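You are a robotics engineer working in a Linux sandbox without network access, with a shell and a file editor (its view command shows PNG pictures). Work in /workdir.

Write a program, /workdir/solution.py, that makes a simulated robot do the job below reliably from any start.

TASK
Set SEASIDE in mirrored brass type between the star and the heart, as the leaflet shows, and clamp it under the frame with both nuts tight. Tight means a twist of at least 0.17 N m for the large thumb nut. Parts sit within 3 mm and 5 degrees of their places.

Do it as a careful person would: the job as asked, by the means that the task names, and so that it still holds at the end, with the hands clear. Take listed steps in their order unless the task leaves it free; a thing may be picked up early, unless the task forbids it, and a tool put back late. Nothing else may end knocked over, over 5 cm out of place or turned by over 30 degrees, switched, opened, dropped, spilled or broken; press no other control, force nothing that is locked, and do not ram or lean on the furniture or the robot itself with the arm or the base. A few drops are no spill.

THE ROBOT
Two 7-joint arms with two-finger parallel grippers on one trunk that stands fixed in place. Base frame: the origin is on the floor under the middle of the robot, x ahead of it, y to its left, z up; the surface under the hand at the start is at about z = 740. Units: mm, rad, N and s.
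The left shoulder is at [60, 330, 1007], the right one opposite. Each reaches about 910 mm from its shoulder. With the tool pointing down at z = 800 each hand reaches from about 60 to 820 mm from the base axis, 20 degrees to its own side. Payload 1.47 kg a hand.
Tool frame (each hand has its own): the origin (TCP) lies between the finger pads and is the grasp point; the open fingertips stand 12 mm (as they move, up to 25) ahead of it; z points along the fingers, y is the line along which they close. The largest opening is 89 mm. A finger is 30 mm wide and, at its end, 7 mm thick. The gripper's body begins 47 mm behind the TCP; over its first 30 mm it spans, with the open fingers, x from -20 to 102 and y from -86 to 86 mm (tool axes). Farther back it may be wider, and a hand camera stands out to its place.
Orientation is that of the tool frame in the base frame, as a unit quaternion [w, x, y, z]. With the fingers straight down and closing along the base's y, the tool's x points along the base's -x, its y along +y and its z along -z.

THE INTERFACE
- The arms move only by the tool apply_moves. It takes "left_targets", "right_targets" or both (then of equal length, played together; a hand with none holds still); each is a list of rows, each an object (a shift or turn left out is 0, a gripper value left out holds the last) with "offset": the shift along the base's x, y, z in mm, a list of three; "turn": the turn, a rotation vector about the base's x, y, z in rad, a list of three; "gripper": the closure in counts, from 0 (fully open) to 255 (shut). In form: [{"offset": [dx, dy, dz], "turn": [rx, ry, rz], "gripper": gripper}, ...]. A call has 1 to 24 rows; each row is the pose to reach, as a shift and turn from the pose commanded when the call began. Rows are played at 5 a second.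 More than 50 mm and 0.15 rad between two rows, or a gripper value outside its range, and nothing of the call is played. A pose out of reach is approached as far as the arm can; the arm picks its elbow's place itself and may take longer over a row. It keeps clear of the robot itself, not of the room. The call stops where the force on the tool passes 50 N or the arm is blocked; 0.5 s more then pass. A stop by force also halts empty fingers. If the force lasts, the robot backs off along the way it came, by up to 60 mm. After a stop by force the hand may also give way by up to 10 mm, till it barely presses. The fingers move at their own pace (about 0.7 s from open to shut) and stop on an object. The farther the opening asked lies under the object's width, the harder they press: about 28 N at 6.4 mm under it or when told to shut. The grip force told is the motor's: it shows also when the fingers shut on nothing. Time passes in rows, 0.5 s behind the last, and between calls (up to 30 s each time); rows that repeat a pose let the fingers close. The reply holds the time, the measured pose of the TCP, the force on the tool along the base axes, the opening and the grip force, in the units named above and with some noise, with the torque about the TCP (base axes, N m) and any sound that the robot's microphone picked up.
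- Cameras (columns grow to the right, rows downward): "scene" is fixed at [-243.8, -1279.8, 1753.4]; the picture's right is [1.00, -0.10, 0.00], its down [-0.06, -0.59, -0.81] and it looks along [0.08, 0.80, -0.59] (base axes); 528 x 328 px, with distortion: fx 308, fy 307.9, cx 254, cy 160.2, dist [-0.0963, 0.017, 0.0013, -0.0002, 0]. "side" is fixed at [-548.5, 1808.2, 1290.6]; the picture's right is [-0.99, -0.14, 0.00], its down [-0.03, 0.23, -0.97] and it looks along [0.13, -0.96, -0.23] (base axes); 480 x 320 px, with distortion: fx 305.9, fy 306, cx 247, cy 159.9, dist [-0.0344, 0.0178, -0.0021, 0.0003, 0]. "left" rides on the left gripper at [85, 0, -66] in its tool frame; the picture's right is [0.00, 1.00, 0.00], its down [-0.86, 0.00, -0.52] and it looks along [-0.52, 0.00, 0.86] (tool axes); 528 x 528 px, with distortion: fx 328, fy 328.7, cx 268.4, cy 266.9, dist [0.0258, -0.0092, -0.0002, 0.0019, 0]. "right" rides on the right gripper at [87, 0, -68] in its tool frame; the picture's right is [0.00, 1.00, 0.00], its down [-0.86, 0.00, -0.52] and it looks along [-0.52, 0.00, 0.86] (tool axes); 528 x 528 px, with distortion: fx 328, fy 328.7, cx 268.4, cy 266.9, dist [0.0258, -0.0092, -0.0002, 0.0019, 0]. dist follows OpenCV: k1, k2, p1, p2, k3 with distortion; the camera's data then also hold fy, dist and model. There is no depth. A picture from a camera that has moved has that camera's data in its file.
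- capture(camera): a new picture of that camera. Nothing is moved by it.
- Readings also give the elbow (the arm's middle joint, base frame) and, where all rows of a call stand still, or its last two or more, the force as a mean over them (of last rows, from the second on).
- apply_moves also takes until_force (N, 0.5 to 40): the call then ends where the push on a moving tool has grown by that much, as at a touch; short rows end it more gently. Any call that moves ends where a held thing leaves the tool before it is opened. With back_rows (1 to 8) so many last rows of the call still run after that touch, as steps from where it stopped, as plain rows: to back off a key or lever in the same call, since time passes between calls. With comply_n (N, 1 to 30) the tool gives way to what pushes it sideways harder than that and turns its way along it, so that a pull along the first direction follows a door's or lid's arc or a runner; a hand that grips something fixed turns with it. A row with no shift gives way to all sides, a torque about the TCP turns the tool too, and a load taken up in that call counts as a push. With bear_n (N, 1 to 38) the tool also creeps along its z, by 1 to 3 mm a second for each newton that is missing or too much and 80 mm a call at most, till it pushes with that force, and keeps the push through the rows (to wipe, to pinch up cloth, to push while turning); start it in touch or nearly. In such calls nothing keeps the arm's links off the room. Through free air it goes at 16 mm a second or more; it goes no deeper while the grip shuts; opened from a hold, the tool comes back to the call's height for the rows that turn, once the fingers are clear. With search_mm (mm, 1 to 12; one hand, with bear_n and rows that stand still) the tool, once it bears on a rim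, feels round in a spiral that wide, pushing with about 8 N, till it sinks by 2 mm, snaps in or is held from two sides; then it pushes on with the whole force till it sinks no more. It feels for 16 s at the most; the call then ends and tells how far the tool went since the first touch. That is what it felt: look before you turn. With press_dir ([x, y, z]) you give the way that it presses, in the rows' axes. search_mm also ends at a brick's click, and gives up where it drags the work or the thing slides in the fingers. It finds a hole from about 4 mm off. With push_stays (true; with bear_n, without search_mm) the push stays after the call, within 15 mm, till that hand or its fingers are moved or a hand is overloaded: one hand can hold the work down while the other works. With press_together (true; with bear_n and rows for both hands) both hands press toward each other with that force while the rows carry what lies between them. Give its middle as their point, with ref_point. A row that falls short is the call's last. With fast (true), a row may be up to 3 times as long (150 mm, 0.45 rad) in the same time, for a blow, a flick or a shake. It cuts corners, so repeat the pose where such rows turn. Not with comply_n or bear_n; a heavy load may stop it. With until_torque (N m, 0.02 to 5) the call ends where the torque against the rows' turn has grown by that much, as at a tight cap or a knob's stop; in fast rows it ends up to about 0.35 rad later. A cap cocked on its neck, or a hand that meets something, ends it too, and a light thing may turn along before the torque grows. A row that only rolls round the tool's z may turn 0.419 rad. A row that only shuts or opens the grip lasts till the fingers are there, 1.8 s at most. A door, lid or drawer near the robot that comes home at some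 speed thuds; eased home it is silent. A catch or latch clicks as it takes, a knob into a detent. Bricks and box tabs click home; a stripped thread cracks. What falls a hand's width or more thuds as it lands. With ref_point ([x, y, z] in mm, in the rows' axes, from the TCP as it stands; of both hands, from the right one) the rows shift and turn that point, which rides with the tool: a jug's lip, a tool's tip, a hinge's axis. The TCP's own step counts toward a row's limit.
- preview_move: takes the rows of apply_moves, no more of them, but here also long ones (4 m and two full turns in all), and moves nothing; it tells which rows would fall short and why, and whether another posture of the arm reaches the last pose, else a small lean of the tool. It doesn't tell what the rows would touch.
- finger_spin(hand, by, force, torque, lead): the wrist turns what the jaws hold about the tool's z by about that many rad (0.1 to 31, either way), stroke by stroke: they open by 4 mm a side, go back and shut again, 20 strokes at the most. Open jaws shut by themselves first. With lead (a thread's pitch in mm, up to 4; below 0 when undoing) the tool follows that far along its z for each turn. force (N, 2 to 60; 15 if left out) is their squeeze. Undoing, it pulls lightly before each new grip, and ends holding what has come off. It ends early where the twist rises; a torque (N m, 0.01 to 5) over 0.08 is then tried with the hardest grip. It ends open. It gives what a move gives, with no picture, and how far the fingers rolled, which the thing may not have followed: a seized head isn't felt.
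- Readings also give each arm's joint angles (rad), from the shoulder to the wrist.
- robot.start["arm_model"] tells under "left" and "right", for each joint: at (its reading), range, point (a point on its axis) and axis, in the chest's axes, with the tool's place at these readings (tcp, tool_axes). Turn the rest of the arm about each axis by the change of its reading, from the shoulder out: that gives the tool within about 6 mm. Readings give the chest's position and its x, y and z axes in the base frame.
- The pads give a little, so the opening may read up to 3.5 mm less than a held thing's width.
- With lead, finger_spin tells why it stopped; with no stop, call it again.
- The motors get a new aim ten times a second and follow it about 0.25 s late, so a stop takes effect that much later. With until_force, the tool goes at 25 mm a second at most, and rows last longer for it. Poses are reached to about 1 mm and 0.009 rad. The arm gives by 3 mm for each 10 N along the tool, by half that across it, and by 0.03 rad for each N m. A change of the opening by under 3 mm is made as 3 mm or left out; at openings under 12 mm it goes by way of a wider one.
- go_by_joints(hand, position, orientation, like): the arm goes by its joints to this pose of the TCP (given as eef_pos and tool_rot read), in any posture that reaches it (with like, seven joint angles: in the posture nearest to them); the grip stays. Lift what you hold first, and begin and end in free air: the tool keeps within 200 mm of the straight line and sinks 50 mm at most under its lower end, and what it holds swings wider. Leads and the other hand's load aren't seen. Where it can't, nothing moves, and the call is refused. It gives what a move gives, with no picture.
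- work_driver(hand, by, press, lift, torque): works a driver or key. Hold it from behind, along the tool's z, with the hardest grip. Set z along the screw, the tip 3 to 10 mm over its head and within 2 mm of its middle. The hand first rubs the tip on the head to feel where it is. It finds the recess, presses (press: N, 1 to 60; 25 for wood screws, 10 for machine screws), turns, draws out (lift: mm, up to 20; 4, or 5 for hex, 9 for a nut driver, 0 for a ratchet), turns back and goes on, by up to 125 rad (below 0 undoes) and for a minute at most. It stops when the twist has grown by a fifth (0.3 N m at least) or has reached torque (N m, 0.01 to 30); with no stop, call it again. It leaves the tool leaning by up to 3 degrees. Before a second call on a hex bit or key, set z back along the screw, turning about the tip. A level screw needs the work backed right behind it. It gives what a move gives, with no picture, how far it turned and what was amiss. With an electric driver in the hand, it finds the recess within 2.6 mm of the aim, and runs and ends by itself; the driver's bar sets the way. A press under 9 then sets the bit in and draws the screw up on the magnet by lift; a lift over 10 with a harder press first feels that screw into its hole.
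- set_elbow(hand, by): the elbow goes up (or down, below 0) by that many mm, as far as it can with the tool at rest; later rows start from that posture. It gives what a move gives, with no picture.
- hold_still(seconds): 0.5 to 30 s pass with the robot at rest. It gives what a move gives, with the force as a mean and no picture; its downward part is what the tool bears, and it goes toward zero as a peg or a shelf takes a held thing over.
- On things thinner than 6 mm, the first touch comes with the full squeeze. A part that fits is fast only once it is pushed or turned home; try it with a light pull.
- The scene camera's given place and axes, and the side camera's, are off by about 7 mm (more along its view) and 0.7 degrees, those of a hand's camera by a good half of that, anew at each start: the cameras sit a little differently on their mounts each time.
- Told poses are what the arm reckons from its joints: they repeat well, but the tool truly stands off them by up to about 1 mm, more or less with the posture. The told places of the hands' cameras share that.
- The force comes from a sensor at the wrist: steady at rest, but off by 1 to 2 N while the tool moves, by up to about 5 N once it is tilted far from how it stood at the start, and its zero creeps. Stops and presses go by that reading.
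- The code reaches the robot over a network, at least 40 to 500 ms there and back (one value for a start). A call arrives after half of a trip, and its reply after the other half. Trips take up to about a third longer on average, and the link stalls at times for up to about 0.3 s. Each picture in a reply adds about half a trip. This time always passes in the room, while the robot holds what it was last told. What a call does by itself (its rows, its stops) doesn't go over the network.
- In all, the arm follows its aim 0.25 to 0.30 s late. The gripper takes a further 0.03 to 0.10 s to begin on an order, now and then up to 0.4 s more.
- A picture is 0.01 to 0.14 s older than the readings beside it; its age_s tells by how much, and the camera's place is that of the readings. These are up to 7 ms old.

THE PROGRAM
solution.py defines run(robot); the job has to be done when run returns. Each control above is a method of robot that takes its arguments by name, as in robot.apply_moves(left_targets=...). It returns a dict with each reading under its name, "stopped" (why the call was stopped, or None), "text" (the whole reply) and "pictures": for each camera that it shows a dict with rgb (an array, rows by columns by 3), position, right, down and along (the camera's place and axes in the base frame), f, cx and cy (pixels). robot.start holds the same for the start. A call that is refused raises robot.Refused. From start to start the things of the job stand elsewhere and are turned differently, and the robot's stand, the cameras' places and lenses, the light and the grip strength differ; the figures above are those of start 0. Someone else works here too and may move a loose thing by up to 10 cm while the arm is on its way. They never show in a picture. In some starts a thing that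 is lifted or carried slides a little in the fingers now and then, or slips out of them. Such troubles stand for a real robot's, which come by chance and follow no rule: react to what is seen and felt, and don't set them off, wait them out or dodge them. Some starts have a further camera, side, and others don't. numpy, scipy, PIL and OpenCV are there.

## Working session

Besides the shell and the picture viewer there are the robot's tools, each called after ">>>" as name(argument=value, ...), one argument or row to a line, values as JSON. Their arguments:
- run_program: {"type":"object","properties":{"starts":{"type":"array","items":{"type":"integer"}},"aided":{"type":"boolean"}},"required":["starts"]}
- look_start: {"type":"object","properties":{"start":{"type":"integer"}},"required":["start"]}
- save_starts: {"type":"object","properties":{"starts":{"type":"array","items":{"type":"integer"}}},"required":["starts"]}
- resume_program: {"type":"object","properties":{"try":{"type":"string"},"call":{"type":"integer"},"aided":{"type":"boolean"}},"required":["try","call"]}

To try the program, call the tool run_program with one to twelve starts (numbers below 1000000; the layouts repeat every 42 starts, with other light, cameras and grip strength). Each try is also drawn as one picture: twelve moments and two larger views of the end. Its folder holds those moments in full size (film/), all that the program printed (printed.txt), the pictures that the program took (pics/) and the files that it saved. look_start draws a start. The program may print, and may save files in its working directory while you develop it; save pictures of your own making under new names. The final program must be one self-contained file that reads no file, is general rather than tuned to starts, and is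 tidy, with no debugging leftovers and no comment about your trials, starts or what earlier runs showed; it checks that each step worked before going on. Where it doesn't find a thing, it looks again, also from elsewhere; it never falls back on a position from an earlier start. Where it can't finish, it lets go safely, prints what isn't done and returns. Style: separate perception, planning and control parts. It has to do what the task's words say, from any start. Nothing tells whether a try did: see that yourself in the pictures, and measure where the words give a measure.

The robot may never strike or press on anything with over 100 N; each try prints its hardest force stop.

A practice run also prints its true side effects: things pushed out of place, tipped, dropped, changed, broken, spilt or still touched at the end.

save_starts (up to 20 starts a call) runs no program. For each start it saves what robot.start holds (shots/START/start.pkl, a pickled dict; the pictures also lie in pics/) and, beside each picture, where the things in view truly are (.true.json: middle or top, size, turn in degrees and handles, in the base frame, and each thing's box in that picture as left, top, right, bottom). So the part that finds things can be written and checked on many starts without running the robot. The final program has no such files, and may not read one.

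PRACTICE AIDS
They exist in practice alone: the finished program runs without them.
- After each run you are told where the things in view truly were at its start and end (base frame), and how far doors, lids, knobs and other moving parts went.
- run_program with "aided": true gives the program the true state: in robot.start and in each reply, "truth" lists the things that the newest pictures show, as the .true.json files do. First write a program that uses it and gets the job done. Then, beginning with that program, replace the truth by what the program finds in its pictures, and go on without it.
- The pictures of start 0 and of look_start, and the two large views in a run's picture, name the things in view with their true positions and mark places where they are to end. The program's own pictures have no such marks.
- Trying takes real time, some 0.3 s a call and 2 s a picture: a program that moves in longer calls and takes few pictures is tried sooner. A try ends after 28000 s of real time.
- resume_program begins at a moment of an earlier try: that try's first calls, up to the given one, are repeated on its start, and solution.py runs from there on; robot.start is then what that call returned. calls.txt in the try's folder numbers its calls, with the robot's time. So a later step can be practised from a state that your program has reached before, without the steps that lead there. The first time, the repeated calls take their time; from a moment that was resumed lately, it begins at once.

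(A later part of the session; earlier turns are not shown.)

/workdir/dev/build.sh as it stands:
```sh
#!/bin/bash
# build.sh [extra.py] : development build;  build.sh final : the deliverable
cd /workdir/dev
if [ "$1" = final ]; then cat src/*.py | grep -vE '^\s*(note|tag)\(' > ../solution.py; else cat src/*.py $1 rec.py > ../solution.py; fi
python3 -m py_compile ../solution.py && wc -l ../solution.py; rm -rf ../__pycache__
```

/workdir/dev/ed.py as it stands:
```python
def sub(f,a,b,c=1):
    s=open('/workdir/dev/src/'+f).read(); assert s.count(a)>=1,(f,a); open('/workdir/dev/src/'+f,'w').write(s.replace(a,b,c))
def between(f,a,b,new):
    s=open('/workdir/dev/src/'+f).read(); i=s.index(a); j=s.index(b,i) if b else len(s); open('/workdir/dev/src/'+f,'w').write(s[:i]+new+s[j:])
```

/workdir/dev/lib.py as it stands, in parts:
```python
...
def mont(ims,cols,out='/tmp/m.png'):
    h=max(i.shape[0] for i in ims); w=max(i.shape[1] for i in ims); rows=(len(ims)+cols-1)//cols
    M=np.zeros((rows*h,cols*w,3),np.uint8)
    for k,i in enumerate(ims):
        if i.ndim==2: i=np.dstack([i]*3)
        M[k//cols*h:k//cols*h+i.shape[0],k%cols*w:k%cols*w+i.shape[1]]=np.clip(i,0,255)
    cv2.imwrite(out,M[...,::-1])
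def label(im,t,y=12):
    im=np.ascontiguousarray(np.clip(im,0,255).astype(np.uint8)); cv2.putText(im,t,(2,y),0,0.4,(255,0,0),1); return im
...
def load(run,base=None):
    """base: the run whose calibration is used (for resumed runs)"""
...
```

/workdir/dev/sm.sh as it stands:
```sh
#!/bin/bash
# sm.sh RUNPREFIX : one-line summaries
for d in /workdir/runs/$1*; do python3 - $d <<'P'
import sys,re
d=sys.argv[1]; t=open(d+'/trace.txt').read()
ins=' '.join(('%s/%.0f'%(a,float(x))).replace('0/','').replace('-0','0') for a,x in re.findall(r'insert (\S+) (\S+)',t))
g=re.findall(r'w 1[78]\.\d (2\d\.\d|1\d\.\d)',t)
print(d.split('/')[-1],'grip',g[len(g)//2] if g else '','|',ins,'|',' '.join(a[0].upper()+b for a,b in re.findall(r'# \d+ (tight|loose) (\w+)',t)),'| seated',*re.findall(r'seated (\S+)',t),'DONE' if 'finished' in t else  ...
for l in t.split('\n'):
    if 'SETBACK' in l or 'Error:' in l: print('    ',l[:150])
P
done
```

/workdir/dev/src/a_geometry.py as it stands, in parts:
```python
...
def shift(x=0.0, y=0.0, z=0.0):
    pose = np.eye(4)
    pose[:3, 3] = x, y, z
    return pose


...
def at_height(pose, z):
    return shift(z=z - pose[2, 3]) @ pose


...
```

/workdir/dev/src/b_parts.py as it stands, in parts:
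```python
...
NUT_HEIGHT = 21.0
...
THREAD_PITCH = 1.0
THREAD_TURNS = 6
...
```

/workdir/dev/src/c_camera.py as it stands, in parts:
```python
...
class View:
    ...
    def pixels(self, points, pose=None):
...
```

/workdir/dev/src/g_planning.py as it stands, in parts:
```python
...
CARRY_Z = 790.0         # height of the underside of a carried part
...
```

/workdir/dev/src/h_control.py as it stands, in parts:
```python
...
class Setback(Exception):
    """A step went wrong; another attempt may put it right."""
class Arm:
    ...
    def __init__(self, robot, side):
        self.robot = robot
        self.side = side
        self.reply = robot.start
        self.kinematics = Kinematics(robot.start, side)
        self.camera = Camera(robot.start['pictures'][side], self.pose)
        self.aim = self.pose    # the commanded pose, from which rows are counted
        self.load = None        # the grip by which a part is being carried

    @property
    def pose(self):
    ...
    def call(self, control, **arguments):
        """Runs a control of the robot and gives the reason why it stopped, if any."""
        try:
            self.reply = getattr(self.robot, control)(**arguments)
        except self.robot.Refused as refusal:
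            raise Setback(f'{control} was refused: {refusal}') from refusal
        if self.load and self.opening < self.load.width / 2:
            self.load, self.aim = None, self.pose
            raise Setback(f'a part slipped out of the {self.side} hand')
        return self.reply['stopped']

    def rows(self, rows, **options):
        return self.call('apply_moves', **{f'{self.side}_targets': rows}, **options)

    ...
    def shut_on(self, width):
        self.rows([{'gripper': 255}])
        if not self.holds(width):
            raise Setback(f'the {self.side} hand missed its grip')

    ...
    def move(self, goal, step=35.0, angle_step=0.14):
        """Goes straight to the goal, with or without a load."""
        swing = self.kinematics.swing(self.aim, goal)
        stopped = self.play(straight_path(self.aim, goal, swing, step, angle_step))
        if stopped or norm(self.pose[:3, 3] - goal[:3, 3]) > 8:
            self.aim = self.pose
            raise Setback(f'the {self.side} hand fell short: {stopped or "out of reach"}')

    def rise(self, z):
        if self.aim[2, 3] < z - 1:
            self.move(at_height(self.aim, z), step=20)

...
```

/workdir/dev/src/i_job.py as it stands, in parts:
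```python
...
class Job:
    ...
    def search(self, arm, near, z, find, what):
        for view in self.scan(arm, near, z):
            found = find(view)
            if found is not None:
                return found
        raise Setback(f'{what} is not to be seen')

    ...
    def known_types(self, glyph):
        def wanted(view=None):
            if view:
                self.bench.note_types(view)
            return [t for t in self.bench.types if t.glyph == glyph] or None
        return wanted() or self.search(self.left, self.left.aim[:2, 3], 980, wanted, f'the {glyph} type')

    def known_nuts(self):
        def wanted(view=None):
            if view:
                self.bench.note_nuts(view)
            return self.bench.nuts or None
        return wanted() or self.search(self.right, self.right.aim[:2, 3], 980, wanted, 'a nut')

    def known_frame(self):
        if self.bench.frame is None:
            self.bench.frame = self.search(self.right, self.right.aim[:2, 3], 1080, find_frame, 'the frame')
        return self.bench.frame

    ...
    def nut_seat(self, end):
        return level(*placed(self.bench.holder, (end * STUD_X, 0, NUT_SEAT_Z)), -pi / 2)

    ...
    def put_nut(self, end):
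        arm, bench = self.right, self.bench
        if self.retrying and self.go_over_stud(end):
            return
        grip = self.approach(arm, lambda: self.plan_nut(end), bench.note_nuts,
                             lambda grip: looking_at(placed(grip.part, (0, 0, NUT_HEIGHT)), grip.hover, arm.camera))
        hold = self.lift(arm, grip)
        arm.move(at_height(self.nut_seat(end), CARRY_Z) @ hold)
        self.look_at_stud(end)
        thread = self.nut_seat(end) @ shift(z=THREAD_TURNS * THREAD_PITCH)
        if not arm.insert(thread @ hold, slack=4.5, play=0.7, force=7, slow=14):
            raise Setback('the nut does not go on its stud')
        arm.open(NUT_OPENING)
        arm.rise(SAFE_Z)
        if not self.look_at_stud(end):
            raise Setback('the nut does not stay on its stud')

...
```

>>> run_program(
  starts=[18,19,22],
  aided=true,
)

```text
start 18: the program ran to its end; ended at 112 s after 75 calls; force stops 0; side effects: none; picture: runs/023_start18/film.png
truly, at the start (base frame, mm): type holder middle [595.0, -108.0, 760.0], turned 6.0 degrees; star type middle [609.0, 101.0, 760.0], turned -87.0 degrees; letter s type middle [684.0, 178.0, 760.0], turned 90.0 degrees; letter e type middle [540.0, 298.0, 760.0], turned -82.0 degrees; letter a type middle [540.0, 118.0, 760.0], turned -90.0 degrees; letter s type middle [612.0, 238.0, 760.0], turned 0.0 degrees; letter i type middle [540.0, 238.0, 760.0], turned -96.0 degrees; letter d type middle [684.0, 238.0, 760.0], turned 90.0 degrees; letter e type middle [612.0, 178.0, 760.0], turned -180.0 degrees; heart type middle [540.0, 178.0, 760.0], turned -85.0 degrees; clamp frame middle [656.0, -381.0, 759.0], turned -90.0 degrees; large thumb nut middle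 [556.0, -311.0, 758.0], turned -90.0 degrees; large thumb nut middle [543.0, -410.0, 758.0], turned -165.0 degrees; clamp board middle [601.0, -381.0, 748.0], turned -90.0 degrees; letter t type middle [612.0, 298.0, 760.0], turned 85.0 degrees; type board middle [610.0, 220.0, 744.0], turned -90.0 degrees
truly, at the end (base frame, mm): type holder middle [595.0, -108.0, 760.0], turned 6.0 degrees; star type middle [609.0, 101.0, 760.0], turned -87.0 degrees; letter s type middle [684.0, 178.0, 760.0], turned 90.0 degrees; letter e type middle [540.0, 298.0, 760.0], turned -82.0 degrees; letter a type middle [540.0, 118.0, 760.0], turned -90.0 degrees; letter s type middle [612.0, 238.0, 760.0], turned 0.0 degrees; letter i type middle [540.0, 238.0, 760.0], turned -96.0 degrees; letter d type middle [684.0, 238.0, 760.0], turned 90.0 degrees; letter e type middle [612.0, 178.0, 760.0], turned -180.0 degrees; heart type middle [540.0, 178.0, 760.0], turned -85.0 degrees; clamp frame middle [656.0, -381.0, 759.0], turned -90.0 degrees; large thumb nut middle [489.0, -218.0, 753.0], turned -131.0 degrees; large thumb nut middle [398.0, -181.0, 752.0], turned -161.0 degrees; clamp board middle [601.0, -381.0, 748.0], turned -90.0 degrees; letter f type middle [684.0, 118.0, 760.0], turned -90.0 degrees; letter t type middle [612.0, 298.0, 760.0], turned 85.0 degrees

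start 19: the program ran to its end; ended at 135 s after 75 calls; force stops 0; side effects: none; picture: runs/023_start19/film.png
truly, at the start (base frame, mm): type holder middle [583.0, -3.0, 760.0], turned -20.0 degrees; star type middle [612.0, 168.0, 760.0], turned -90.0 degrees; letter s type middle [683.0, 246.0, 760.0], turned -150.0 degrees; letter e type middle [557.0, 337.0, 760.0], turned 33.0 degrees; letter a type middle [540.0, 168.0, 760.0], turned -90.0 degrees; letter s type middle [594.0, 268.0, 760.0], turned -53.0 degrees; letter i type middle [540.0, 288.0, 760.0], turned -96.0 degrees; letter d type middle [684.0, 288.0, 760.0], turned 90.0 degrees; letter e type middle [612.0, 228.0, 760.0], turned 180.0 degrees; heart type middle [540.0, 228.0, 760.0], turned -85.0 degrees; clamp frame middle [647.0, -305.0, 759.0], turned -92.0 degrees; large thumb nut middle [549.0, -232.0, 758.0], turned -92.0 degrees; large thumb nut middle [546.0, -312.0, 758.0], turned -92.0 degrees; letter t type middle [612.0, 348.0, 760.0], turned 85.0 degrees; type board middle [610.0, 270.0, 744.0], turned -90.0 degrees; letter r type middle [684.0, 348.0, 760.0], turned -90.0 degrees
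truly, at the end (base frame, mm): type holder middle [583.0, -3.0, 760.0], turned -20.0 degrees; star type middle [612.0, 168.0, 760.0], turned -90.0 degrees; letter s type middle [683.0, 246.0, 760.0], turned -150.0 degrees; letter e type middle [557.0, 337.0, 760.0], turned 33.0 degrees; letter a type middle [540.0, 168.0, 760.0], turned -90.0 degrees; letter s type middle [594.0, 268.0, 760.0], turned -53.0 degrees; letter i type middle [540.0, 288.0, 760.0], turned -96.0 degrees; letter d type middle [684.0, 288.0, 760.0], turned 90.0 degrees; letter e type middle [612.0, 228.0, 760.0], turned 180.0 degrees; heart type middle [540.0, 228.0, 760.0], turned -85.0 degrees; clamp frame middle [647.0, -305.0, 759.0], turned -92.0 degrees; large thumb nut middle [466.0, -107.0, 750.0], turned 93.0 degrees; large thumb nut middle [385.0, -178.0, 753.0], turned -66.0 degrees; clamp board middle [592.0, -303.0, 748.0], turned -92.0 degrees; letter t type middle [612.0, 348.0, 760.0], turned 85.0 degrees; type board middle [610.0, 270.0, 744.0], turned -90.0 degrees

start 22: the program ran to its end; ended at 112 s after 75 calls; force stops 0; side effects: none; picture: runs/023_start22/film.png
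truly, at the start (base frame, mm): type holder middle [606.0, 76.0, 760.0], turned -128.0 degrees; star type middle [612.0, 268.0, 760.0], turned -90.0 degrees; letter s type middle [684.0, 328.0, 760.0], turned 90.0 degrees; letter e type middle [540.0, 448.0, 760.0], turned -82.0 degrees; letter a type middle [540.0, 268.0, 760.0], turned -90.0 degrees; letter s type middle [612.0, 388.0, 760.0], turned 0.0 degrees; letter i type middle [540.0, 388.0, 760.0], turned -96.0 degrees; letter d type middle [684.0, 388.0, 760.0], turned 90.0 degrees; letter e type middle [626.0, 331.0, 760.0], turned -89.0 degrees; heart type middle [540.0, 328.0, 760.0], turned -85.0 degrees; clamp frame middle [646.0, -239.0, 759.0], turned -101.0 degrees; large thumb nut middle [561.0, -151.0, 758.0], turned -101.0 degrees; large thumb nut middle [546.0, -230.0, 758.0], turned -101.0 degrees; letter t type middle [612.0, 448.0, 760.0], turned 85.0 degrees; type board middle [610.0, 370.0, 744.0], turned -90.0 degrees; letter r type middle [684.0, 448.0, 760.0], turned -90.0 degrees
truly, at the end (base frame, mm): type holder middle [606.0, 76.0, 760.0], turned -128.0 degrees; star type middle [612.0, 268.0, 760.0], turned -90.0 degrees; letter s type middle [684.0, 328.0, 760.0], turned 90.0 degrees; letter e type middle [540.0, 448.0, 760.0], turned -82.0 degrees; letter a type middle [540.0, 268.0, 760.0], turned -90.0 degrees; letter s type middle [612.0, 388.0, 760.0], turned 0.0 degrees; letter i type middle [540.0, 388.0, 760.0], turned -96.0 degrees; letter d type middle [684.0, 388.0, 760.0], turned 90.0 degrees; letter e type middle [626.0, 331.0, 760.0], turned -89.0 degrees; heart type middle [540.0, 328.0, 760.0], turned -85.0 degrees; clamp frame middle [646.0, -239.0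, 759.0], turned -101.0 degrees; large thumb nut middle [451.0, -130.0, 750.0], turned 11.0 degrees; large thumb nut middle [423.0, -251.0, 752.0], turned -72.0 degrees; clamp board middle [592.0, -228.0, 748.0], turned -101.0 degrees; letter t type middle [612.0, 448.0, 760.0], turned 85.0 degrees; type board middle [610.0, 370.0, 744.0], turned -90.0 degrees
```

```bash
cd /workdir/dev && for s in 18 19 22; do grep -hE "^T|DROP|SETB" ../runs/023_start$s/trace.txt | sed -E 's/(letter [a-z]|star|heart) type\([^;]*;?//g' | cut -c1-160 | grep -E "DROP|nut|SETB" | tail -n +2; done
cat > /tmp/b.py <<'E'
from lib import *
ims=[]
for run in ['022_start18','023_start18','023_start19','023_start22']:
    for v in load(run).values():
        for t in v.truth or []:
            if 'nut' in t['name'] and t.get('tilt',0)>5 and v.side=='right':
                c=v.pixels(np.array(t['centre'],float)).astype(int)
                if 30<c[0]<498 and 30<c[1]<450:
                    x0=int(np.clip(c[0]-40,0,448));y0=int(np.clip(c[1]-40,0,448))
                    ims.append(label(cv2.resize(v.rgb[y0:y0+80,x0:x0+80],None,fx=3,fy=3,interpolation=cv2.INTER_CUBIC),f"{run[-2:]} {v.n} t{t['tilt']} y{t['yaw']}"))
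print(t)
mont(ims[:18],6)
E
./py /tmp/b.py
```

```text
# 26 DROP nut 0 <409.5 -140.0 835.4|180.0 0.0 90.0>
T 30 large thumb nut(431.0, -189.0, 750.0) y-174.0 t0; 
# 41 DROP nut 1 <438.5 -157.1 835.1|180.0 0.0 90.0>
T 45 large thumb nut(489.0, -218.0, 753.0) y-131.0 t90
# 56 DROP nut 2 <390.3 -317.9 835.1|180.0 0.0 90.0>
T 60 large thumb nut(408.0, -262.0, 750.0) y-159.0 t0
# 71 DROP nut 3 <384.7 -110.3 836.0|180.0 0.0 90.0>
T 75 large thumb nut(398.0, -181.0, 752.0) y-161.0 t65
# 26 DROP nut 0 <435.3 -157.2 835.1|180.0 0.0 90.0>
T 30 large thumb nut(465.0, -198.0, 758.0) y-95.0 t0
# 41 DROP nut 1 <428.2 -123.3 835.4|180.0 0.0 90.0>
T 45 large thumb nut(466.0, -107.0, 750.0) y93.0 t180; 
# 56 DROP nut 2 <397.1 -319.7 835.5|180.0 0.0 90.0>
T 60 large thumb nut(427.0, -267.0, 750.0) y-102.0 t0
# 71 DROP nut 3 <387.7 -111.2 835.8|180.0 0.0 90.0>
T 75 large thumb nut(385.0, -178.0, 753.0) y-66.0 t90
# 26 DROP nut 0 <427.4 -123.0 835.1|180.0 0.0 90.0>
T 30 large thumb nut(466.0, -158.0, 758.0) y-105.0 t0
# 41 DROP nut 1 <408.9 -286.3 835.3|180.0 0.0 90.0>
T 45 large thumb nut(423.0, -251.0, 752.0) y-72.0 t65
# 56 DROP nut 2 <425.1 -300.4 835.1|180.0 0.0 90.0>
T 60 large thumb nut(467.0, -254.0, 758.0) y-104.0 t0
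# 71 DROP nut 3 <394.5 -109.1 835.2|180.0 0.0 90.0>
T 75 large thumb nut(451.0, -130.0, 750.0) y11.0 t180
{'name': 'type board', 'centre': [610.0, 370.0, 744.0], 'size': [280.0, 280.0, 8.0], 'yaw': -90.0, 'tilt': 0, 'foot_top_z': [740.0, 747.0]}
```

View /tmp/m.png

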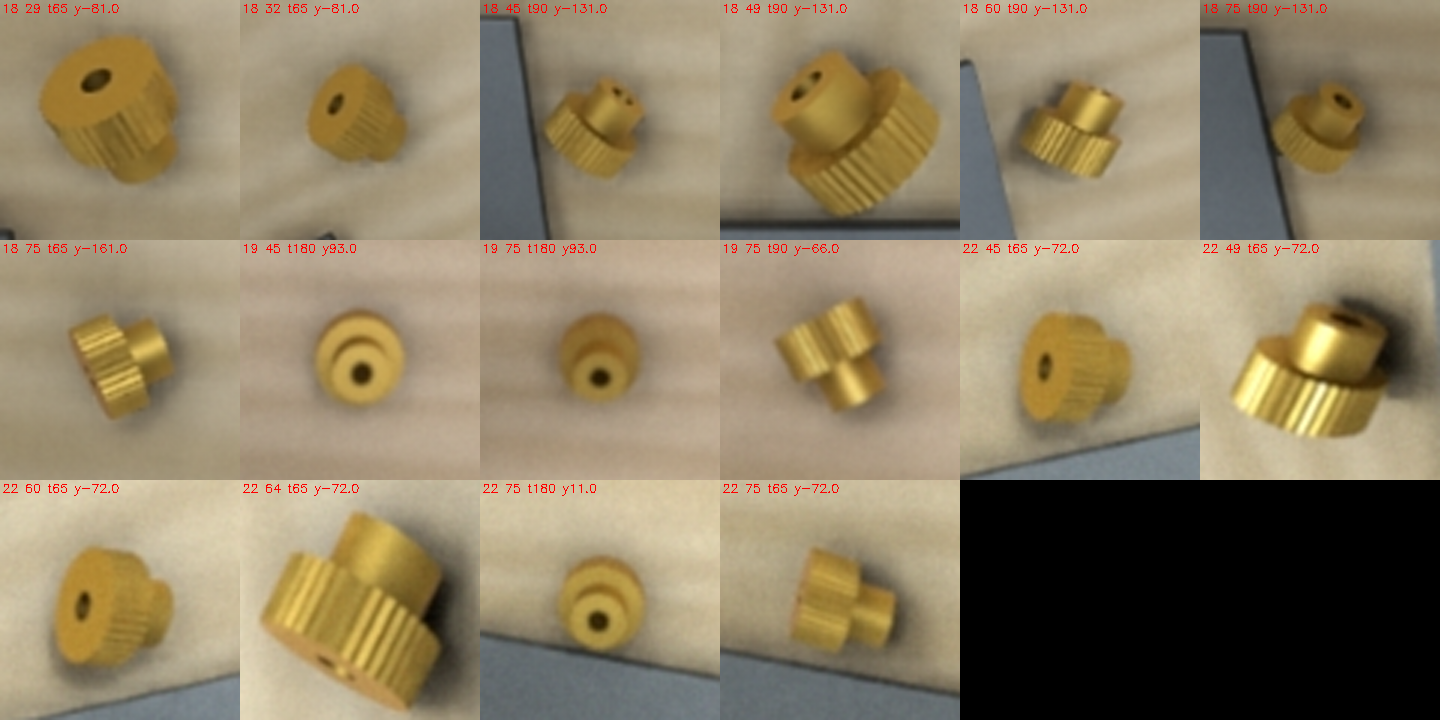

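```bash
cd /workdir/dev && python3 - <<'E'
from ed import *
sub('h_control.py',"""        self.load = None        # the grip by which a part is being carried
""","""        self.load = None        # the grip by which a part is being carried
        self.last_hold = self.pose  # where the hand last held a part, or tried to
""")
sub('h_control.py',"""        if self.load and self.opening < self.load.width / 2:
            self.load, self.aim = None, self.pose
            raise Setback(f'a part slipped out of the {self.side} hand')
""","""        if self.load:
            self.last_hold = self.pose
            if self.opening < self.load.width / 2:
                self.load, self.aim = None, self.pose
                raise Setback(f'a part slipped out of the {self.side} hand')
""")
sub('h_control.py',"""        self.rows([{'gripper': 255}])
""","""        self.last_hold = self.pose
        self.rows([{'gripper': 255}])
""")
sub('i_job.py',"self.search(self.left, self.left.aim[:2, 3], 980","self.search(self.left, self.left.last_hold[:2, 3], 980")
sub('i_job.py',"self.search(self.right, self.right.aim[:2, 3], 980","self.search(self.right, self.right.last_hold[:2, 3], 980")
sub('i_job.py',"self.search(self.right, self.right.aim[:2, 3], 1080","self.search(self.right, self.right.last_hold[:2, 3], 1080")
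sub('i_job.py',"""        arm.move(at_height(self.nut_seat(end), CARRY_Z) @ hold)
""","""        over_stud = self.nut_seat(end) @ shift(z=NUT_HEIGHT + THREAD_TURNS * THREAD_PITCH + 4) @ hold
        arm.rise(over_stud[2, 3])
        arm.move(over_stud)
""")
E
./build.sh
```

```text
1658 ../solution.py
```

>>> run_program(
  starts=[15,8,18,19,20,21,22,23,24,25],
  aided=true,
)

```text
start 15: the program ran to its end; ended at 634 s after 381 calls; force stops 0; side effects: none; picture: runs/024_start15/film.png
truly, at the start (base frame, mm): type holder middle [713.0, -123.0, 760.0], turned -68.0 degrees; star type middle [712.0, 68.0, 760.0], turned -90.0 degrees; letter s type middle [777.0, 116.0, 760.0], turned -12.0 degrees; letter e type middle [640.0, 248.0, 760.0], turned -82.0 degrees; letter a type middle [640.0, 68.0, 760.0], turned -90.0 degrees; letter s type middle [712.0, 188.0, 760.0], turned 0.0 degrees; letter i type middle [640.0, 188.0, 760.0], turned -96.0 degrees; letter d type middle [768.0, 189.0, 760.0], turned -125.0 degrees; letter e type middle [715.0, 110.0, 760.0], turned -42.0 degrees; heart type middle [640.0, 128.0, 760.0], turned -85.0 degrees; clamp frame middle [768.0, -445.0, 759.0], turned -90.0 degrees; large thumb nut middle [668.0, -374.0, 758.0], turned -90.0 degrees; large thumb nut middle [659.0, -419.0, 758.0], turned -5.0 degrees; letter t type middle [712.0, 248.0, 760.0], turned 85.0 degrees; type board middle [710.0, 170.0, 744.0], turned -90.0 degrees; letter r type middle [784.0, 248.0, 760.0], turned -90.0 degrees
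truly, at the end (base frame, mm): type holder middle [401.0, -6.0, 760.0], turned -91.0 degrees; star type middle [401.0, -91.0, 766.0], turned -91.0 degrees; letter s type middle [401.0, -69.0, 766.0], turned 89.0 degrees; letter e type middle [402.0, 57.0, 766.0], turned -91.0 degrees; letter a type middle [401.0, -27.0, 766.0], turned -90.0 degrees; letter s type middle [402.0, -6.0, 766.0], turned 89.0 degrees; letter i type middle [402.0, 15.0, 766.0], turned -90.0 degrees; letter d type middle [402.0, 35.0, 766.0], turned -91.0 degrees; letter e type middle [401.0, -49.0, 766.0], turned -91.0 degrees; heart type middle [403.0, 77.0, 766.0], turned -91.0 degrees; clamp frame middle [402.0, -7.0, 763.0], turned -91.0 degrees; large thumb nut middle [403.0, 106.0, 777.0], turned -30.0 degrees; eyelet tin middle [615.0, -675.0, 755.0], turned -84.0 degrees; red tape gun middle [499.0, -777.0, 769.0], turned 0.0 degrees; clamp board middle [713.0, -444.0, 748.0], turned -90.0 degrees

start 8: the program ran to its end; ended at 699 s after 419 calls; force stops 0; side effects: none; picture: runs/024_start8/film.png
truly, at the start (base frame, mm): type holder middle [740.0, 73.0, 760.0], turned 49.0 degrees; star type middle [712.0, 268.0, 760.0], turned -90.0 degrees; letter s type middle [784.0, 328.0, 760.0], turned 90.0 degrees; letter e type middle [640.0, 448.0, 760.0], turned -82.0 degrees; letter a type middle [640.0, 268.0, 760.0], turned -90.0 degrees; letter s type middle [712.0, 388.0, 760.0], turned 0.0 degrees; letter i type middle [640.0, 388.0, 760.0], turned -96.0 degrees; letter d type middle [784.0, 388.0, 760.0], turned 90.0 degrees; letter e type middle [712.0, 328.0, 760.0], turned -180.0 degrees; heart type middle [656.0, 331.0, 760.0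], turned 114.0 degrees; clamp frame middle [749.0, -270.0, 759.0], turned -84.0 degrees; large thumb nut middle [663.0, -225.0, 758.0], turned 57.0 degrees; large thumb nut middle [650.0, -290.0, 758.0], turned -84.0 degrees
truly, at the end (base frame, mm): type holder middle [402.0, 8.0, 760.0], turned 91.0 degrees; star type middle [401.0, 92.0, 766.0], turned 91.0 degrees; letter s type middle [402.0, 71.0, 766.0], turned 91.0 degrees; letter e type middle [402.0, 50.0, 766.0], turned 90.0 degrees; letter a type middle [402.0, 29.0, 766.0], turned 91.0 degrees; letter s type middle [402.0, 8.0, 766.0], turned -89.0 degrees; letter i type middle [402.0, -13.0, 766.0], turned -90.0 degrees; letter d type middle [402.0, -34.0, 766.0], turned 90.0 degrees; letter e type middle [403.0, -55.0, 766.0], turned 91.0 degrees; clamp frame middle [402.0, 8.0, 763.0], turned -89.0 degrees; large thumb nut middle [403.0, -104.0, 777.0], turned -106.0 degrees; red tape gun middle [499.0, -577.0, 769.0], turned 0.0 degrees; eyelet tin middle [615.0, -475.0, 755.0], turned -84.0 degrees; brown carton left bottom flap middle [388.0, -750.0, 750.0], turned to 0.0 degrees (shut 90.0, open 0.0); brown carton left wall middle [475.0, -750.0, 750.0], turned to 2.0 degrees (shut 90.0, open 0.0); brown carton front bottom flap middle [384.0, -780.0, 743.0], turned to 0.0 degrees (shut 90.0, open 0.0)
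truly, parts that move: brown carton left bottom flap turns from 90 (shut) to 0 (open) degrees: 0 at the start, 0 to 0 on the way, 0 at the end; brown carton left wall turns from 90 (shut) to 0 (open) degrees: 2 at the start, 2 to 2 on the way, 2 at the end; brown carton left top flap turns from 90 (shut) to 0 (open) degrees: 0 at the start, 0 to 0 on the way, 0 at the end; brown carton front bottom flap turns from 90 (shut) to 0 (open) degrees: 0 at the start, 0 to 0 on the way, 0 at the end

start 18: the program ran to its end; ended at 655 s after 384 calls; force stops 0; side effects: none; picture: runs/024_start18/film.png
truly, at the start (base frame, mm): type holder middle [595.0, -108.0, 760.0], turned 6.0 degrees; star type middle [609.0, 101.0, 760.0], turned -87.0 degrees; letter s type middle [684.0, 178.0, 760.0], turned 90.0 degrees; letter e type middle [540.0, 298.0, 760.0], turned -82.0 degrees; letter a type middle [540.0, 118.0, 760.0], turned -90.0 degrees; letter s type middle [612.0, 238.0, 760.0], turned 0.0 degrees; letter i type middle [540.0, 238.0, 760.0], turned -96.0 degrees; letter d type middle [684.0, 238.0, 760.0], turned 90.0 degrees; letter e type middle [612.0, 178.0, 760.0], turned -180.0 degrees; heart type middle [540.0, 178.0, 760.0], turned -85.0 degrees; clamp frame middle [656.0, -381.0, 759.0], turned -90.0 degrees; large thumb nut middle [556.0, -311.0, 758.0], turned -90.0 degrees; large thumb nut middle [543.0, -410.0, 758.0], turned -165.0 degrees; clamp board middle [601.0, -381.0, 748.0], turned -90.0 degrees; letter t type middle [612.0, 298.0, 760.0], turned 85.0 degrees; type board middle [610.0, 220.0, 744.0], turned -90.0 degrees
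truly, at the end (base frame, mm): type holder middle [400.0, -5.0, 760.0], turned 90.0 degrees; star type middle [400.0, 79.0, 766.0], turned 90.0 degrees; letter s type middle [400.0, -5.0, 766.0], turned 90.0 degrees; letter e type middle [400.0, 37.0, 766.0], turned 90.0 degrees; letter a type middle [400.0, 16.0, 766.0], turned 90.0 degrees; letter s type middle [400.0, 58.0, 766.0], turned -90.0 degrees; letter i type middle [400.0, -26.0, 766.0], turned -90.0 degrees; letter d type middle [400.0, -47.0, 766.0], turned 90.0 degrees; letter e type middle [400.0, -68.0, 766.0], turned 90.0 degrees; heart type middle [400.0, -89.0, 766.0], turned 90.0 degrees; clamp frame middle [401.0, -5.0, 763.0], turned -90.0 degrees; large thumb nut middle [400.0, 107.0, 777.0], turned -112.0 degrees; large thumb nut middle [400.0, -117.0, 777.0], turned 173.0 degrees; eyelet tin middle [515.0, -625.0, 755.0], turned -84.0 degrees; red tape gun middle [399.0, -728.0, 769.0], turned 0.0 degrees; clamp board middle [601.0, -381.0, 748.0], turned -90.0 degrees

start 19: the program ran to its end; ended at 821 s after 417 calls; force stops 0; side effects: none; picture: runs/024_start19/film.png
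truly, at the start (base frame, mm): type holder middle [583.0, -3.0, 760.0], turned -20.0 degrees; star type middle [612.0, 168.0, 760.0], turned -90.0 degrees; letter s type middle [683.0, 246.0, 760.0], turned -150.0 degrees; letter e type middle [557.0, 337.0, 760.0], turned 33.0 degrees; letter a type middle [540.0, 168.0, 760.0], turned -90.0 degrees; letter s type middle [594.0, 268.0, 760.0], turned -53.0 degrees; letter i type middle [540.0, 288.0, 760.0], turned -96.0 degrees; letter d type middle [684.0, 288.0, 760.0], turned 90.0 degrees; letter e type middle [612.0, 228.0, 760.0], turned 180.0 degrees; heart type middle [540.0, 228.0, 760.0], turned -85.0 degrees; clamp frame middle [647.0, -305.0, 759.0], turned -92.0 degrees; large thumb nut middle [549.0, -232.0, 758.0], turned -92.0 degrees; large thumb nut middle [546.0, -312.0, 758.0], turned -92.0 degrees; letter t type middle [612.0, 348.0, 760.0], turned 85.0 degrees; type board middle [610.0, 270.0, 744.0], turned -90.0 degrees; letter r type middle [684.0, 348.0, 760.0], turned -90.0 degrees
truly, at the end (base frame, mm): type holder middle [402.0, -4.0, 760.0], turned -90.0 degrees; star type middle [402.0, -89.0, 766.0], turned -90.0 degrees; letter s type middle [402.0, -67.0, 766.0], turned -90.0 degrees; letter e type middle [402.0, 59.0, 766.0], turned -90.0 degrees; letter a type middle [402.0, -25.0, 766.0], turned -90.0 degrees; letter s type middle [402.0, -4.0, 766.0], turned -90.0 degrees; letter i type middle [402.0, 17.0, 766.0], turned -90.0 degrees; letter d type middle [402.0, 38.0, 766.0], turned -90.0 degrees; letter e type middle [402.0, -46.0, 766.0], turned -90.0 degrees; heart type middle [402.0, 80.0, 766.0], turned -90.0 degrees; clamp frame middle [403.0, -4.0, 763.0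], turned -90.0 degrees; large thumb nut middle [402.0, -116.0, 777.0], turned -115.0 degrees; large thumb nut middle [402.0, 108.0, 777.0], turned -115.0 degrees; eyelet tin middle [515.0, -575.0, 755.0], turned -84.0 degrees; red tape gun middle [399.0, -678.0, 769.0], turned 0.0 degrees; letter t type middle [612.0, 348.0, 760.0], turned 85.0 degrees

start 20: the program ran to its end; ended at 783 s after 460 calls; force stops 0; side effects: none; picture: runs/024_start20/film.png
truly, at the start (base frame, mm): type holder middle [674.0, -24.0, 760.0], turned 178.0 degrees; star type middle [710.0, 132.0, 760.0], turned -79.0 degrees; letter s type middle [784.0, 178.0, 760.0], turned 90.0 degrees; letter e type middle [645.0, 284.0, 760.0], turned -139.0 degrees; letter a type middle [640.0, 118.0, 760.0], turned -90.0 degrees; letter s type middle [712.0, 238.0, 760.0], turned 0.0 degrees; letter i type middle [640.0, 238.0, 760.0], turned -96.0 degrees; letter d type middle [767.0, 237.0, 760.0], turned 58.0 degrees; letter e type middle [704.0, 197.0, 760.0], turned 74.0 degrees; heart type middle [650.0, 177.0, 760.0], turned 130.0 degrees; clamp frame middle [761.0, -425.0, 759.0], turned -84.0 degrees; large thumb nut middle [656.0, -342.0, 758.0], turned -87.0 degrees; large thumb nut middle [660.0, -422.0, 758.0], turned -87.0 degrees
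truly, at the end (base frame, mm): type holder middle [400.0, -8.0, 760.0], turned -90.0 degrees; star type middle [399.0, -93.0, 766.0], turned -90.0 degrees; letter s type middle [400.0, -72.0, 766.0], turned -90.0 degrees; letter e type middle [400.0, -51.0, 766.0], turned -90.0 degrees; clamp frame middle [401.0, -9.0, 763.0], turned -90.0 degrees; large thumb nut middle [400.0, 104.0, 777.0], turned -106.0 degrees; red tape gun middle [499.0, -727.0, 769.0], turned 0.0 degrees; eyelet tin middle [615.0, -625.0, 755.0], turned -84.0 degrees; clamp board middle [705.0, -409.0, 748.0], turned -87.0 degrees

start 21: the program ran to its end; ended at 334 s after 206 calls; force stops 0; side effects: none; picture: runs/024_start21/film.png
truly, at the start (base frame, mm): type holder middle [697.0, 97.0, 760.0], turned -32.0 degrees; star type middle [699.0, 284.0, 760.0], turned 176.0 degrees; letter s type middle [784.0, 337.0, 760.0], turned 89.0 degrees; letter e type middle [643.0, 460.0, 760.0], turned -83.0 degrees; letter a type middle [639.0, 280.0, 760.0], turned -91.0 degrees; letter s type middle [713.0, 398.0, 760.0], turned -1.0 degrees; letter i type middle [641.0, 400.0, 760.0], turned -97.0 degrees; letter d type middle [785.0, 397.0, 760.0], turned 89.0 degrees; letter e type middle [712.0, 338.0, 760.0], turned 179.0 degrees; heart type middle [659.0, 320.0, 760.0], turned -123.0 degrees; clamp frame middle [765.0, -230.0, 759.0], turned -90.0 degrees; large thumb nut middle [652.0, -141.0, 758.0], turned 39.0 degrees; large thumb nut middle [646.0, -217.0, 758.0], turned 136.0 degrees; letter t type middle [715.0, 458.0, 760.0], turned 84.0 degrees; type board middle [711.0, 380.0, 744.0], turned -91.0 degrees; letter r type middle [787.0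, 457.0, 760.0], turned -91.0 degrees
truly, at the end (base frame, mm): type holder middle [401.0, 3.0, 760.0], turned 91.0 degrees; star type middle [699.0, 284.0, 760.0], turned 176.0 degrees; letter s type middle [784.0, 337.0, 760.0], turned 89.0 degrees; letter e type middle [643.0, 460.0, 760.0], turned -83.0 degrees; letter a type middle [639.0, 280.0, 760.0], turned -91.0 degrees; letter s type middle [713.0, 398.0, 760.0], turned -1.0 degrees; letter i type middle [641.0, 400.0, 760.0], turned -97.0 degrees; letter d type middle [785.0, 397.0, 760.0], turned 89.0 degrees; letter e type middle [712.0, 338.0, 760.0], turned 179.0 degrees; heart type middle [465.0, 101.0, 751.0], turned 149.0 degrees; clamp frame middle [765.0, -230.0, 759.0], turned -90.0 degrees; large thumb nut middle [652.0, -141.0, 758.0], turned 39.0 degrees; large thumb nut middle [646.0, -217.0, 758.0], turned 136.0 degrees; letter t type middle [715.0, 458.0, 760.0], turned 84.0 degrees; type board middle [711.0, 380.0, 744.0], turned -91.0 degrees; letter r type middle [787.0, 457.0, 760.0], turned -91.0 degrees
truly, parts that move: brown carton left bottom flap turns from 90 (shut) to 0 (open) degrees: 0 at the start, 0 to 0 on the way, 0 at the end; brown carton left wall turns from 90 (shut) to 0 (open) degrees: 2 at the start, 2 to 2 on the way, 2 at the end
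Setback(f'{what} is not to be seen')
<run_path>.Setback: the heart type is not to be seen

start 22: the program ran to its end; ended at 650 s after 400 calls; force stops 0; side effects: none; picture: runs/024_start22/film.png
truly, at the start (base frame, mm): type holder middle [606.0, 76.0, 760.0], turned -128.0 degrees; star type middle [612.0, 268.0, 760.0], turned -90.0 degrees; letter s type middle [684.0, 328.0, 760.0], turned 90.0 degrees; letter e type middle [540.0, 448.0, 760.0], turned -82.0 degrees; letter a type middle [540.0, 268.0, 760.0], turned -90.0 degrees; letter s type middle [612.0, 388.0, 760.0], turned 0.0 degrees; letter i type middle [540.0, 388.0, 760.0], turned -96.0 degrees; letter d type middle [684.0, 388.0, 760.0], turned 90.0 degrees; letter e type middle [626.0, 331.0, 760.0], turned -89.0 degrees; heart type middle [540.0, 328.0, 760.0], turned -85.0 degrees; clamp frame middle [646.0, -239.0, 759.0], turned -101.0 degrees; large thumb nut middle [561.0, -151.0, 758.0], turned -101.0 degrees; large thumb nut middle [546.0, -230.0, 758.0], turned -101.0 degrees; letter t type middle [612.0, 448.0, 760.0], turned 85.0 degrees; type board middle [610.0, 370.0, 744.0], turned -90.0 degrees; letter r type middle [684.0, 448.0, 760.0], turned -90.0 degrees
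truly, at the end (base frame, mm): type holder middle [401.0, 7.0, 760.0], turned -89.0 degrees; star type middle [402.0, -77.0, 766.0], turned -89.0 degrees; letter s type middle [401.0, 7.0, 766.0], turned 90.0 degrees; letter e type middle [402.0, -35.0, 766.0], turned -89.0 degrees; letter a type middle [402.0, -13.0, 766.0], turned -89.0 degrees; letter s type middle [402.0, -55.0, 766.0], turned -89.0 degrees; letter i type middle [401.0, 29.0, 766.0], turned -89.0 degrees; letter d type middle [401.0, 49.0, 766.0], turned -89.0 degrees; letter e type middle [401.0, 70.0, 766.0], turned -89.0 degrees; heart type middle [401.0, 91.0, 766.0], turned -89.0 degrees; clamp frame middle [402.0, 8.0, 763.0], turned -89.0 degrees; red tape gun middle [399.0, -578.0, 769.0], turned 0.0 degrees; eyelet tin middle [515.0, -475.0, 755.0], turned -84.0 degrees; letter t type middle [612.0, 448.0, 760.0], turned 85.0 degrees; brown carton left wall middle [375.0, -750.0, 750.0], turned to 2.0 degrees (shut 90.0, open 0.0); brown carton left bottom flap middle [288.0, -750.0, 750.0], turned to 0.0 degrees (shut 90.0, open 0.0)
truly, parts that move: brown carton left wall turns from 90 (shut) to 0 (open) degrees: 2 at the start, 2 to 2 on the way, 2 at the end; brown carton left bottom flap turns from 90 (shut) to 0 (open) degrees: 0 at the start, 0 to 0 on the way, 0 at the end

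start 23: the program ran to its end; ended at 653 s after 378 calls; force stops 0; side effects: none; picture: runs/024_start23/film.png
truly, at the start (base frame, mm): type holder middle [642.0, 37.0, 760.0], turned -132.0 degrees; star type middle [612.0, 218.0, 760.0], turned -90.0 degrees; letter s type middle [693.0, 278.0, 760.0], turned 80.0 degrees; letter e type middle [552.0, 382.0, 760.0], turned -13.0 degrees; letter a type middle [540.0, 218.0, 760.0], turned -90.0 degrees; letter s type middle [612.0, 338.0, 760.0], turned 0.0 degrees; letter i type middle [540.0, 338.0, 760.0], turned -96.0 degrees; letter d type middle [680.0, 325.0, 760.0], turned -55.0 degrees; letter e type middle [612.0, 278.0, 760.0], turned 180.0 degrees; heart type middle [540.0, 278.0, 760.0], turned -85.0 degrees; clamp frame middle [642.0, -318.0, 759.0], turned -90.0 degrees; large thumb nut middle [559.0, -252.0, 758.0], turned -84.0 degrees; large thumb nut middle [558.0, -312.0, 758.0], turned -118.0 degrees; clamp board middle [587.0, -318.0, 748.0], turned -90.0 degrees; type board middle [610.0, 320.0, 744.0], turned -90.0 degrees; letter t type middle [612.0, 398.0, 760.0], turned 85.0 degrees
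truly, at the end (base frame, mm): type holder middle [399.0, -4.0, 760.0], turned -92.0 degrees; star type middle [396.0, -88.0, 766.0], turned -91.0 degrees; letter s type middle [399.0, -4.0, 766.0], turned 88.0 degrees; letter e type middle [401.0, 60.0, 766.0], turned -92.0 degrees; letter a type middle [398.0, -25.0, 766.0], turned -92.0 degrees; letter s type middle [397.0, -67.0, 766.0], turned 88.0 degrees; letter i type middle [400.0, 18.0, 766.0], turned -92.0 degrees; letter d type middle [401.0, 38.0, 766.0], turned -92.0 degrees; letter e type middle [398.0, -46.0, 766.0], turned -92.0 degrees; heart type middle [402.0, 80.0, 766.0], turned -92.0 degrees; clamp frame middle [400.0, -4.0, 763.0], turned -92.0 degrees; large thumb nut middle [395.0, -116.0, 777.0], turned -106.0 degrees; large thumb nut middle [403.0, 108.0, 777.0], turned -141.0 degrees; red tape gun middle [399.0, -628.0, 769.0], turned 0.0 degrees; eyelet tin middle [515.0, -525.0, 755.0], turned -84.0 degrees; letter t type middle [612.0, 398.0, 760.0], turned 85.0 degrees

start 24: the program ran to its end; ended at 870 s after 490 calls; force stops 0; side effects: none; picture: runs/024_start24/film.png
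truly, at the start (base frame, mm): type holder middle [673.0, -57.0, 760.0], turned 166.0 degrees; letter e type middle [640.0, 348.0, 760.0], turned -82.0 degrees; letter a type middle [640.0, 168.0, 760.0], turned -90.0 degrees; letter s type middle [712.0, 288.0, 760.0], turned 0.0 degrees; letter i type middle [640.0, 288.0, 760.0], turned -96.0 degrees; letter d type middle [784.0, 288.0, 760.0], turned 90.0 degrees; letter e type middle [712.0, 228.0, 760.0], turned -180.0 degrees; heart type middle [640.0, 228.0, 760.0], turned -85.0 degrees; clamp frame middle [757.0, -356.0, 759.0], turned -92.0 degrees; large thumb nut middle [665.0, -274.0, 758.0], turned -113.0 degrees; large thumb nut middle [657.0, -363.0, 758.0], turned -92.0 degrees
truly, at the end (base frame, mm): type holder middle [401.0, -7.0, 760.0], turned 90.0 degrees; star type middle [402.0, 77.0, 766.0], turned 90.0 degrees; letter s type middle [402.0, 56.0, 766.0], turned 90.0 degrees; letter e type middle [402.0, 35.0, 766.0], turned 90.0 degrees; clamp frame middle [401.0, -8.0, 763.0], turned -90.0 degrees; large thumb nut middle [402.0, 105.0, 777.0], turned -137.0 degrees; large thumb nut middle [400.0, -119.0, 777.0], turned -114.0 degrees; red tape gun middle [499.0, -677.0, 769.0], turned 0.0 degrees; eyelet tin middle [615.0, -575.0, 755.0], turned -84.0 degrees; brown carton left bottom flap middle [388.0, -850.0, 750.0], turned to 0.0 degrees (shut 90.0, open 0.0)
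truly, parts that move: brown carton left bottom flap turns from 90 (shut) to 0 (open) degrees: 0 at the start, 0 to 0 on the way, 0 at the end

start 25: the program ran to its end; ended at 704 s after 387 calls; force stops 0; side effects: none; picture: runs/024_start25/film.png
truly, at the start (base frame, mm): type holder middle [663.0, -120.0, 760.0], turned 162.0 degrees; star type middle [671.0, 121.0, 760.0], turned -8.0 degrees; letter s type middle [752.0, 160.0, 760.0], turned 175.0 degrees; letter e type middle [590.0, 298.0, 760.0], turned -82.0 degrees; letter a type middle [590.0, 118.0, 760.0], turned -90.0 degrees; letter s type middle [662.0, 238.0, 760.0], turned 0.0 degrees; letter i type middle [590.0, 238.0, 760.0], turned -96.0 degrees; letter d type middle [734.0, 238.0, 760.0], turned 90.0 degrees; letter e type middle [662.0, 178.0, 760.0], turned -180.0 degrees; heart type middle [590.0, 178.0, 760.0], turned -85.0 degrees; clamp frame middle [716.0, -412.0, 759.0], turned -88.0 degrees; large thumb nut middle [614.0, -346.0, 758.0], turned -88.0 degrees; large thumb nut middle [617.0, -394.0, 758.0], turned -90.0 degrees; type board middle [660.0, 220.0, 744.0], turned -90.0 degrees; letter t type middle [662.0, 298.0, 760.0], turned 85.0 degrees; letter f type middle [734.0, 118.0, 760.0], turned -90.0 degrees
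truly, at the end (base frame, mm): type holder middle [400.0, -3.0, 760.0], turned 90.0 degrees; star type middle [399.0, 82.0, 766.0], turned 90.0 degrees; letter s type middle [400.0, 60.0, 766.0], turned 90.0 degrees; letter e type middle [399.0, 39.0, 766.0], turned 90.0 degrees; letter a type middle [400.0, 18.0, 766.0], turned 90.0 degrees; letter s type middle [400.0, -3.0, 766.0], turned -90.0 degrees; letter i type middle [400.0, -24.0, 766.0], turned -90.0 degrees; letter d type middle [400.0, -45.0, 766.0], turned 90.0 degrees; letter e type middle [400.0, -66.0, 766.0], turned 90.0 degrees; heart type middle [400.0, -87.0, 766.0], turned 90.0 degrees; clamp frame middle [400.0, -2.0, 763.0], turned -90.0 degrees; large thumb nut middle [399.0, 109.0, 777.0], turned -110.0 degrees; large thumb nut middle [400.0, -115.0, 777.0], turned -112.0 degrees; eyelet tin middle [565.0, -625.0, 755.0], turned -84.0 degrees; red tape gun middle [449.0, -727.0, 769.0], turned 0.0 degrees; clamp board middle [661.0, -414.0, 748.0], turned -88.0 degrees
```

```bash
cd /workdir/dev && ./sm.sh 024; awk '$2<=60' ../runs/024_start21/trace.txt | cut -c1-200 | sed -n '20,60p'
```

```text
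024_start15 grip 28.5 | 0 0 2/0 0 0 0 0 0 0 0 0 0 | T7 T7 T0 | seated 0.50 0.50 0.75 DONE
024_start18 grip 23.9 | 0 0 0 0 0 0 1/0 0 0 0 0 0 | T7 T7 T0 | seated -0.75 0.25 0.00 DONE
024_start19 grip 27.8 | 0 0 1/0 0 0 0 0 0 2/0 0 0 0 | T7 T7 T0 | seated 0.50 0.50 0.50 DONE
     # 45 SETBACK set_type [0] the left hand missed its grip
024_start20 grip 21.0 | 0 0 0 0 0 0 0 0 0 0 0 0 | T7 T7 T0 | seated -0.25 0.50 -0.75 DONE
     # 81 SETBACK set_type [2] a part slipped out of the left hand
     # 169 SETBACK set_type [6] the left hand missed its grip
024_start21 grip 28.0 |  |  | seated 
     # 32 SETBACK place_holder [] the left hand fell short: out of reach
     # 101 SETBACK set_type [0] the left hand missed its grip
     # 120 SETBACK set_type [0] a part slipped out of the left hand
     # 139 SETBACK set_type [0] a part slipped out of the left hand
     # 206 SETBACK set_type [0] the heart type is not to be seen
024_start22 grip 23.7 | 0 0 1/0 0 5/3 0 0 0 0 0 0 1/0 | T7 T7 T0 | seated 0.25 0.75 1.00 DONE
024_start23 grip 27.9 | 0 3 3 0 0 0 0 0 0 0 0 0 | T7 T7 T0 | seated 0.00 0.25 0.00 DONE
024_start24 grip 27.4 | 0 0 0 0 0 0 0 0 0 3/11 0 0 | T7 T7 T0 | seated 0.25 0.00 0.25 DONE
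     # 68 SETBACK set_type [1] a part slipped out of the left hand
     # 83 SETBACK set_type [1] a part slipped out of the left hand
     # 184 SETBACK set_type [5] a part slipped out of the left hand
024_start25 grip 27.7 | 0 0 0 0 0 0 0 0 0 0 0 0 | T7 T7 T0 | seated 0.00 0.50 -0.50 DONE
024_start8 grip 28.1 | 0 0 0 0 0 0 0 1/0 0 0 -1 0 | T7 T7 T0 | seated 0.50 0.25 0.00 DONE
# 21 plan <698.0 97.4 740.0|0.0 0.0 147.8> <0.0 -0.0 25.3|180.0 0.0 -0.0> 72 2.10
. 22 apply_moves l  41.3 [697.6, 97.8, 856.3] F [0.1, 0.1, -0.1] w 72.0 0.1  
. 23 apply_moves l {'until_force': 5} 46.0 [697.4, 97.2, 765.3] F [0.1, 0.2, -0.2] w 72.0 0.1  
. 24 apply_moves l  47.5 [697.1, 96.8, 765.5] F [-2.6, 0.4, 0.3] w 52.0 27.9  
. 25 apply_moves l  52.2 [463.6, 73.8, 765.8] F [6.5, 0.2, -0.4] w 52.0 27.7  
. 26 apply_moves l  53.8 [404.2, 67.1, 765.9] F [5.1, 2.2, 0.4] w 52.0 27.6  
. 27 apply_moves l  57.1 [398.5, 66.2, 764.4] F [-4.0, 5.4, -0.1] w 52.8 27.8  
. 28 apply_moves l  57.9 [398.6, 65.8, 764.5] F [-3.8, 2.9, -0.2] w 52.8 27.5  
. 29 apply_moves l  58.8 [398.7, 65.8, 764.5] F [-2.4, -0.1, -0.2] w 52.8 27.5  
. 30 apply_moves l  59.7 [398.7, 65.8, 764.5] F [-2.4, -0.3, -0.1] w 52.8 27.9  
. 31 apply_moves l  60.5 [398.7, 65.8, 764.5] F [-4.8, 1.0, -0.2] w 52.8 28.3  
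. 32 apply_moves l  61.5 [398.9, 65.7, 764.3] F [-1.6, 1.6, -0.2] w 52.4 27.9  
# 32 SETBACK place_holder [] the left hand fell short: out of reach
. 33 apply_moves l  62.7 [399.1, 64.0, 764.8] F [0.0, 0.1, -0.3] w 60.4 0.2  
. 34 apply_moves l  64.4 [399.4, 64.7, 858.3] F [0.1, 0.1, -0.3] w 60.4 0.0  
# 34 snapshot place_holder
. 35 go_by_joints l  71.4 [453.3, 66.1, 1099.9] F [0.3, 0.0, -0.2] w 60.4 0.1  
. 36 apply_moves l  72.7 [453.4, 66.2, 1099.7] F [0.5, 0.2, -0.1] w 88.4 0.0  
T 38 type holder(398.0, 63.0, 760.0) y7.0 t0
. 39 go_by_joints l  76.5 [410.0, 129.0, 1100.3] F [0.5, 0.1, -0.1] w 88.4 0.0  
. 42 go_by_joints l  79.8 [409.6, -1.2, 1099.5] F [0.4, -0.1, 0.0] w 88.4 0.1  
. 45 go_by_joints l  83.0 [530.3, 129.7, 1100.0] F [0.4, 0.5, -0.1] w 88.4 0.0  
. 48 go_by_joints l  86.9 [530.4, 1.5, 1100.3] F [0.2, 0.1, 0.1] w 88.4 0.0  
. 51 go_by_joints l  90.6 [289.8, 131.5, 1100.3] F [-0.1, 0.5, 0.3] w 88.4 0.1  
. 54 go_by_joints l  93.8 [289.8, 0.7, 1099.8] F [0.2, 0.1, 0.0] w 88.4 0.1  
. 57 go_by_joints l  97.6 [410.4, 262.2, 1099.6] F [0.4, 0.0, -0.1] w 88.4 0.0  
. 60 go_by_joints l  101.4 [410.1, -129.4, 1099.8] F [0.6, 0.1, -0.3] w 88.4 0.1  
Traceback (most recent call last):
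  File "solution.py", line 1655, in run
    try: (globals().get('dev_run') or _run)(_Rec(robot))
         ~~~~~~~~~~~~~~~~~~~~~~~~~~~~~~~~~~^^^^^^^^^^^^^
  File "solution.py", line 1601, in run
    Job(robot).work()
    ~~~~~~~~~~~~~~~^^
  File "solution.py", line 1594, in work
    self.attempt(*self.steps[0][1:])
    ~~~~~~~~~~~~^^^^^^^^^^^^^^^^^^^^
  File "solution.py", line 1585, in attempt
  File "solution.py", line 1431, in set_type
  File "solution.py", line 1413, in pick_type
```

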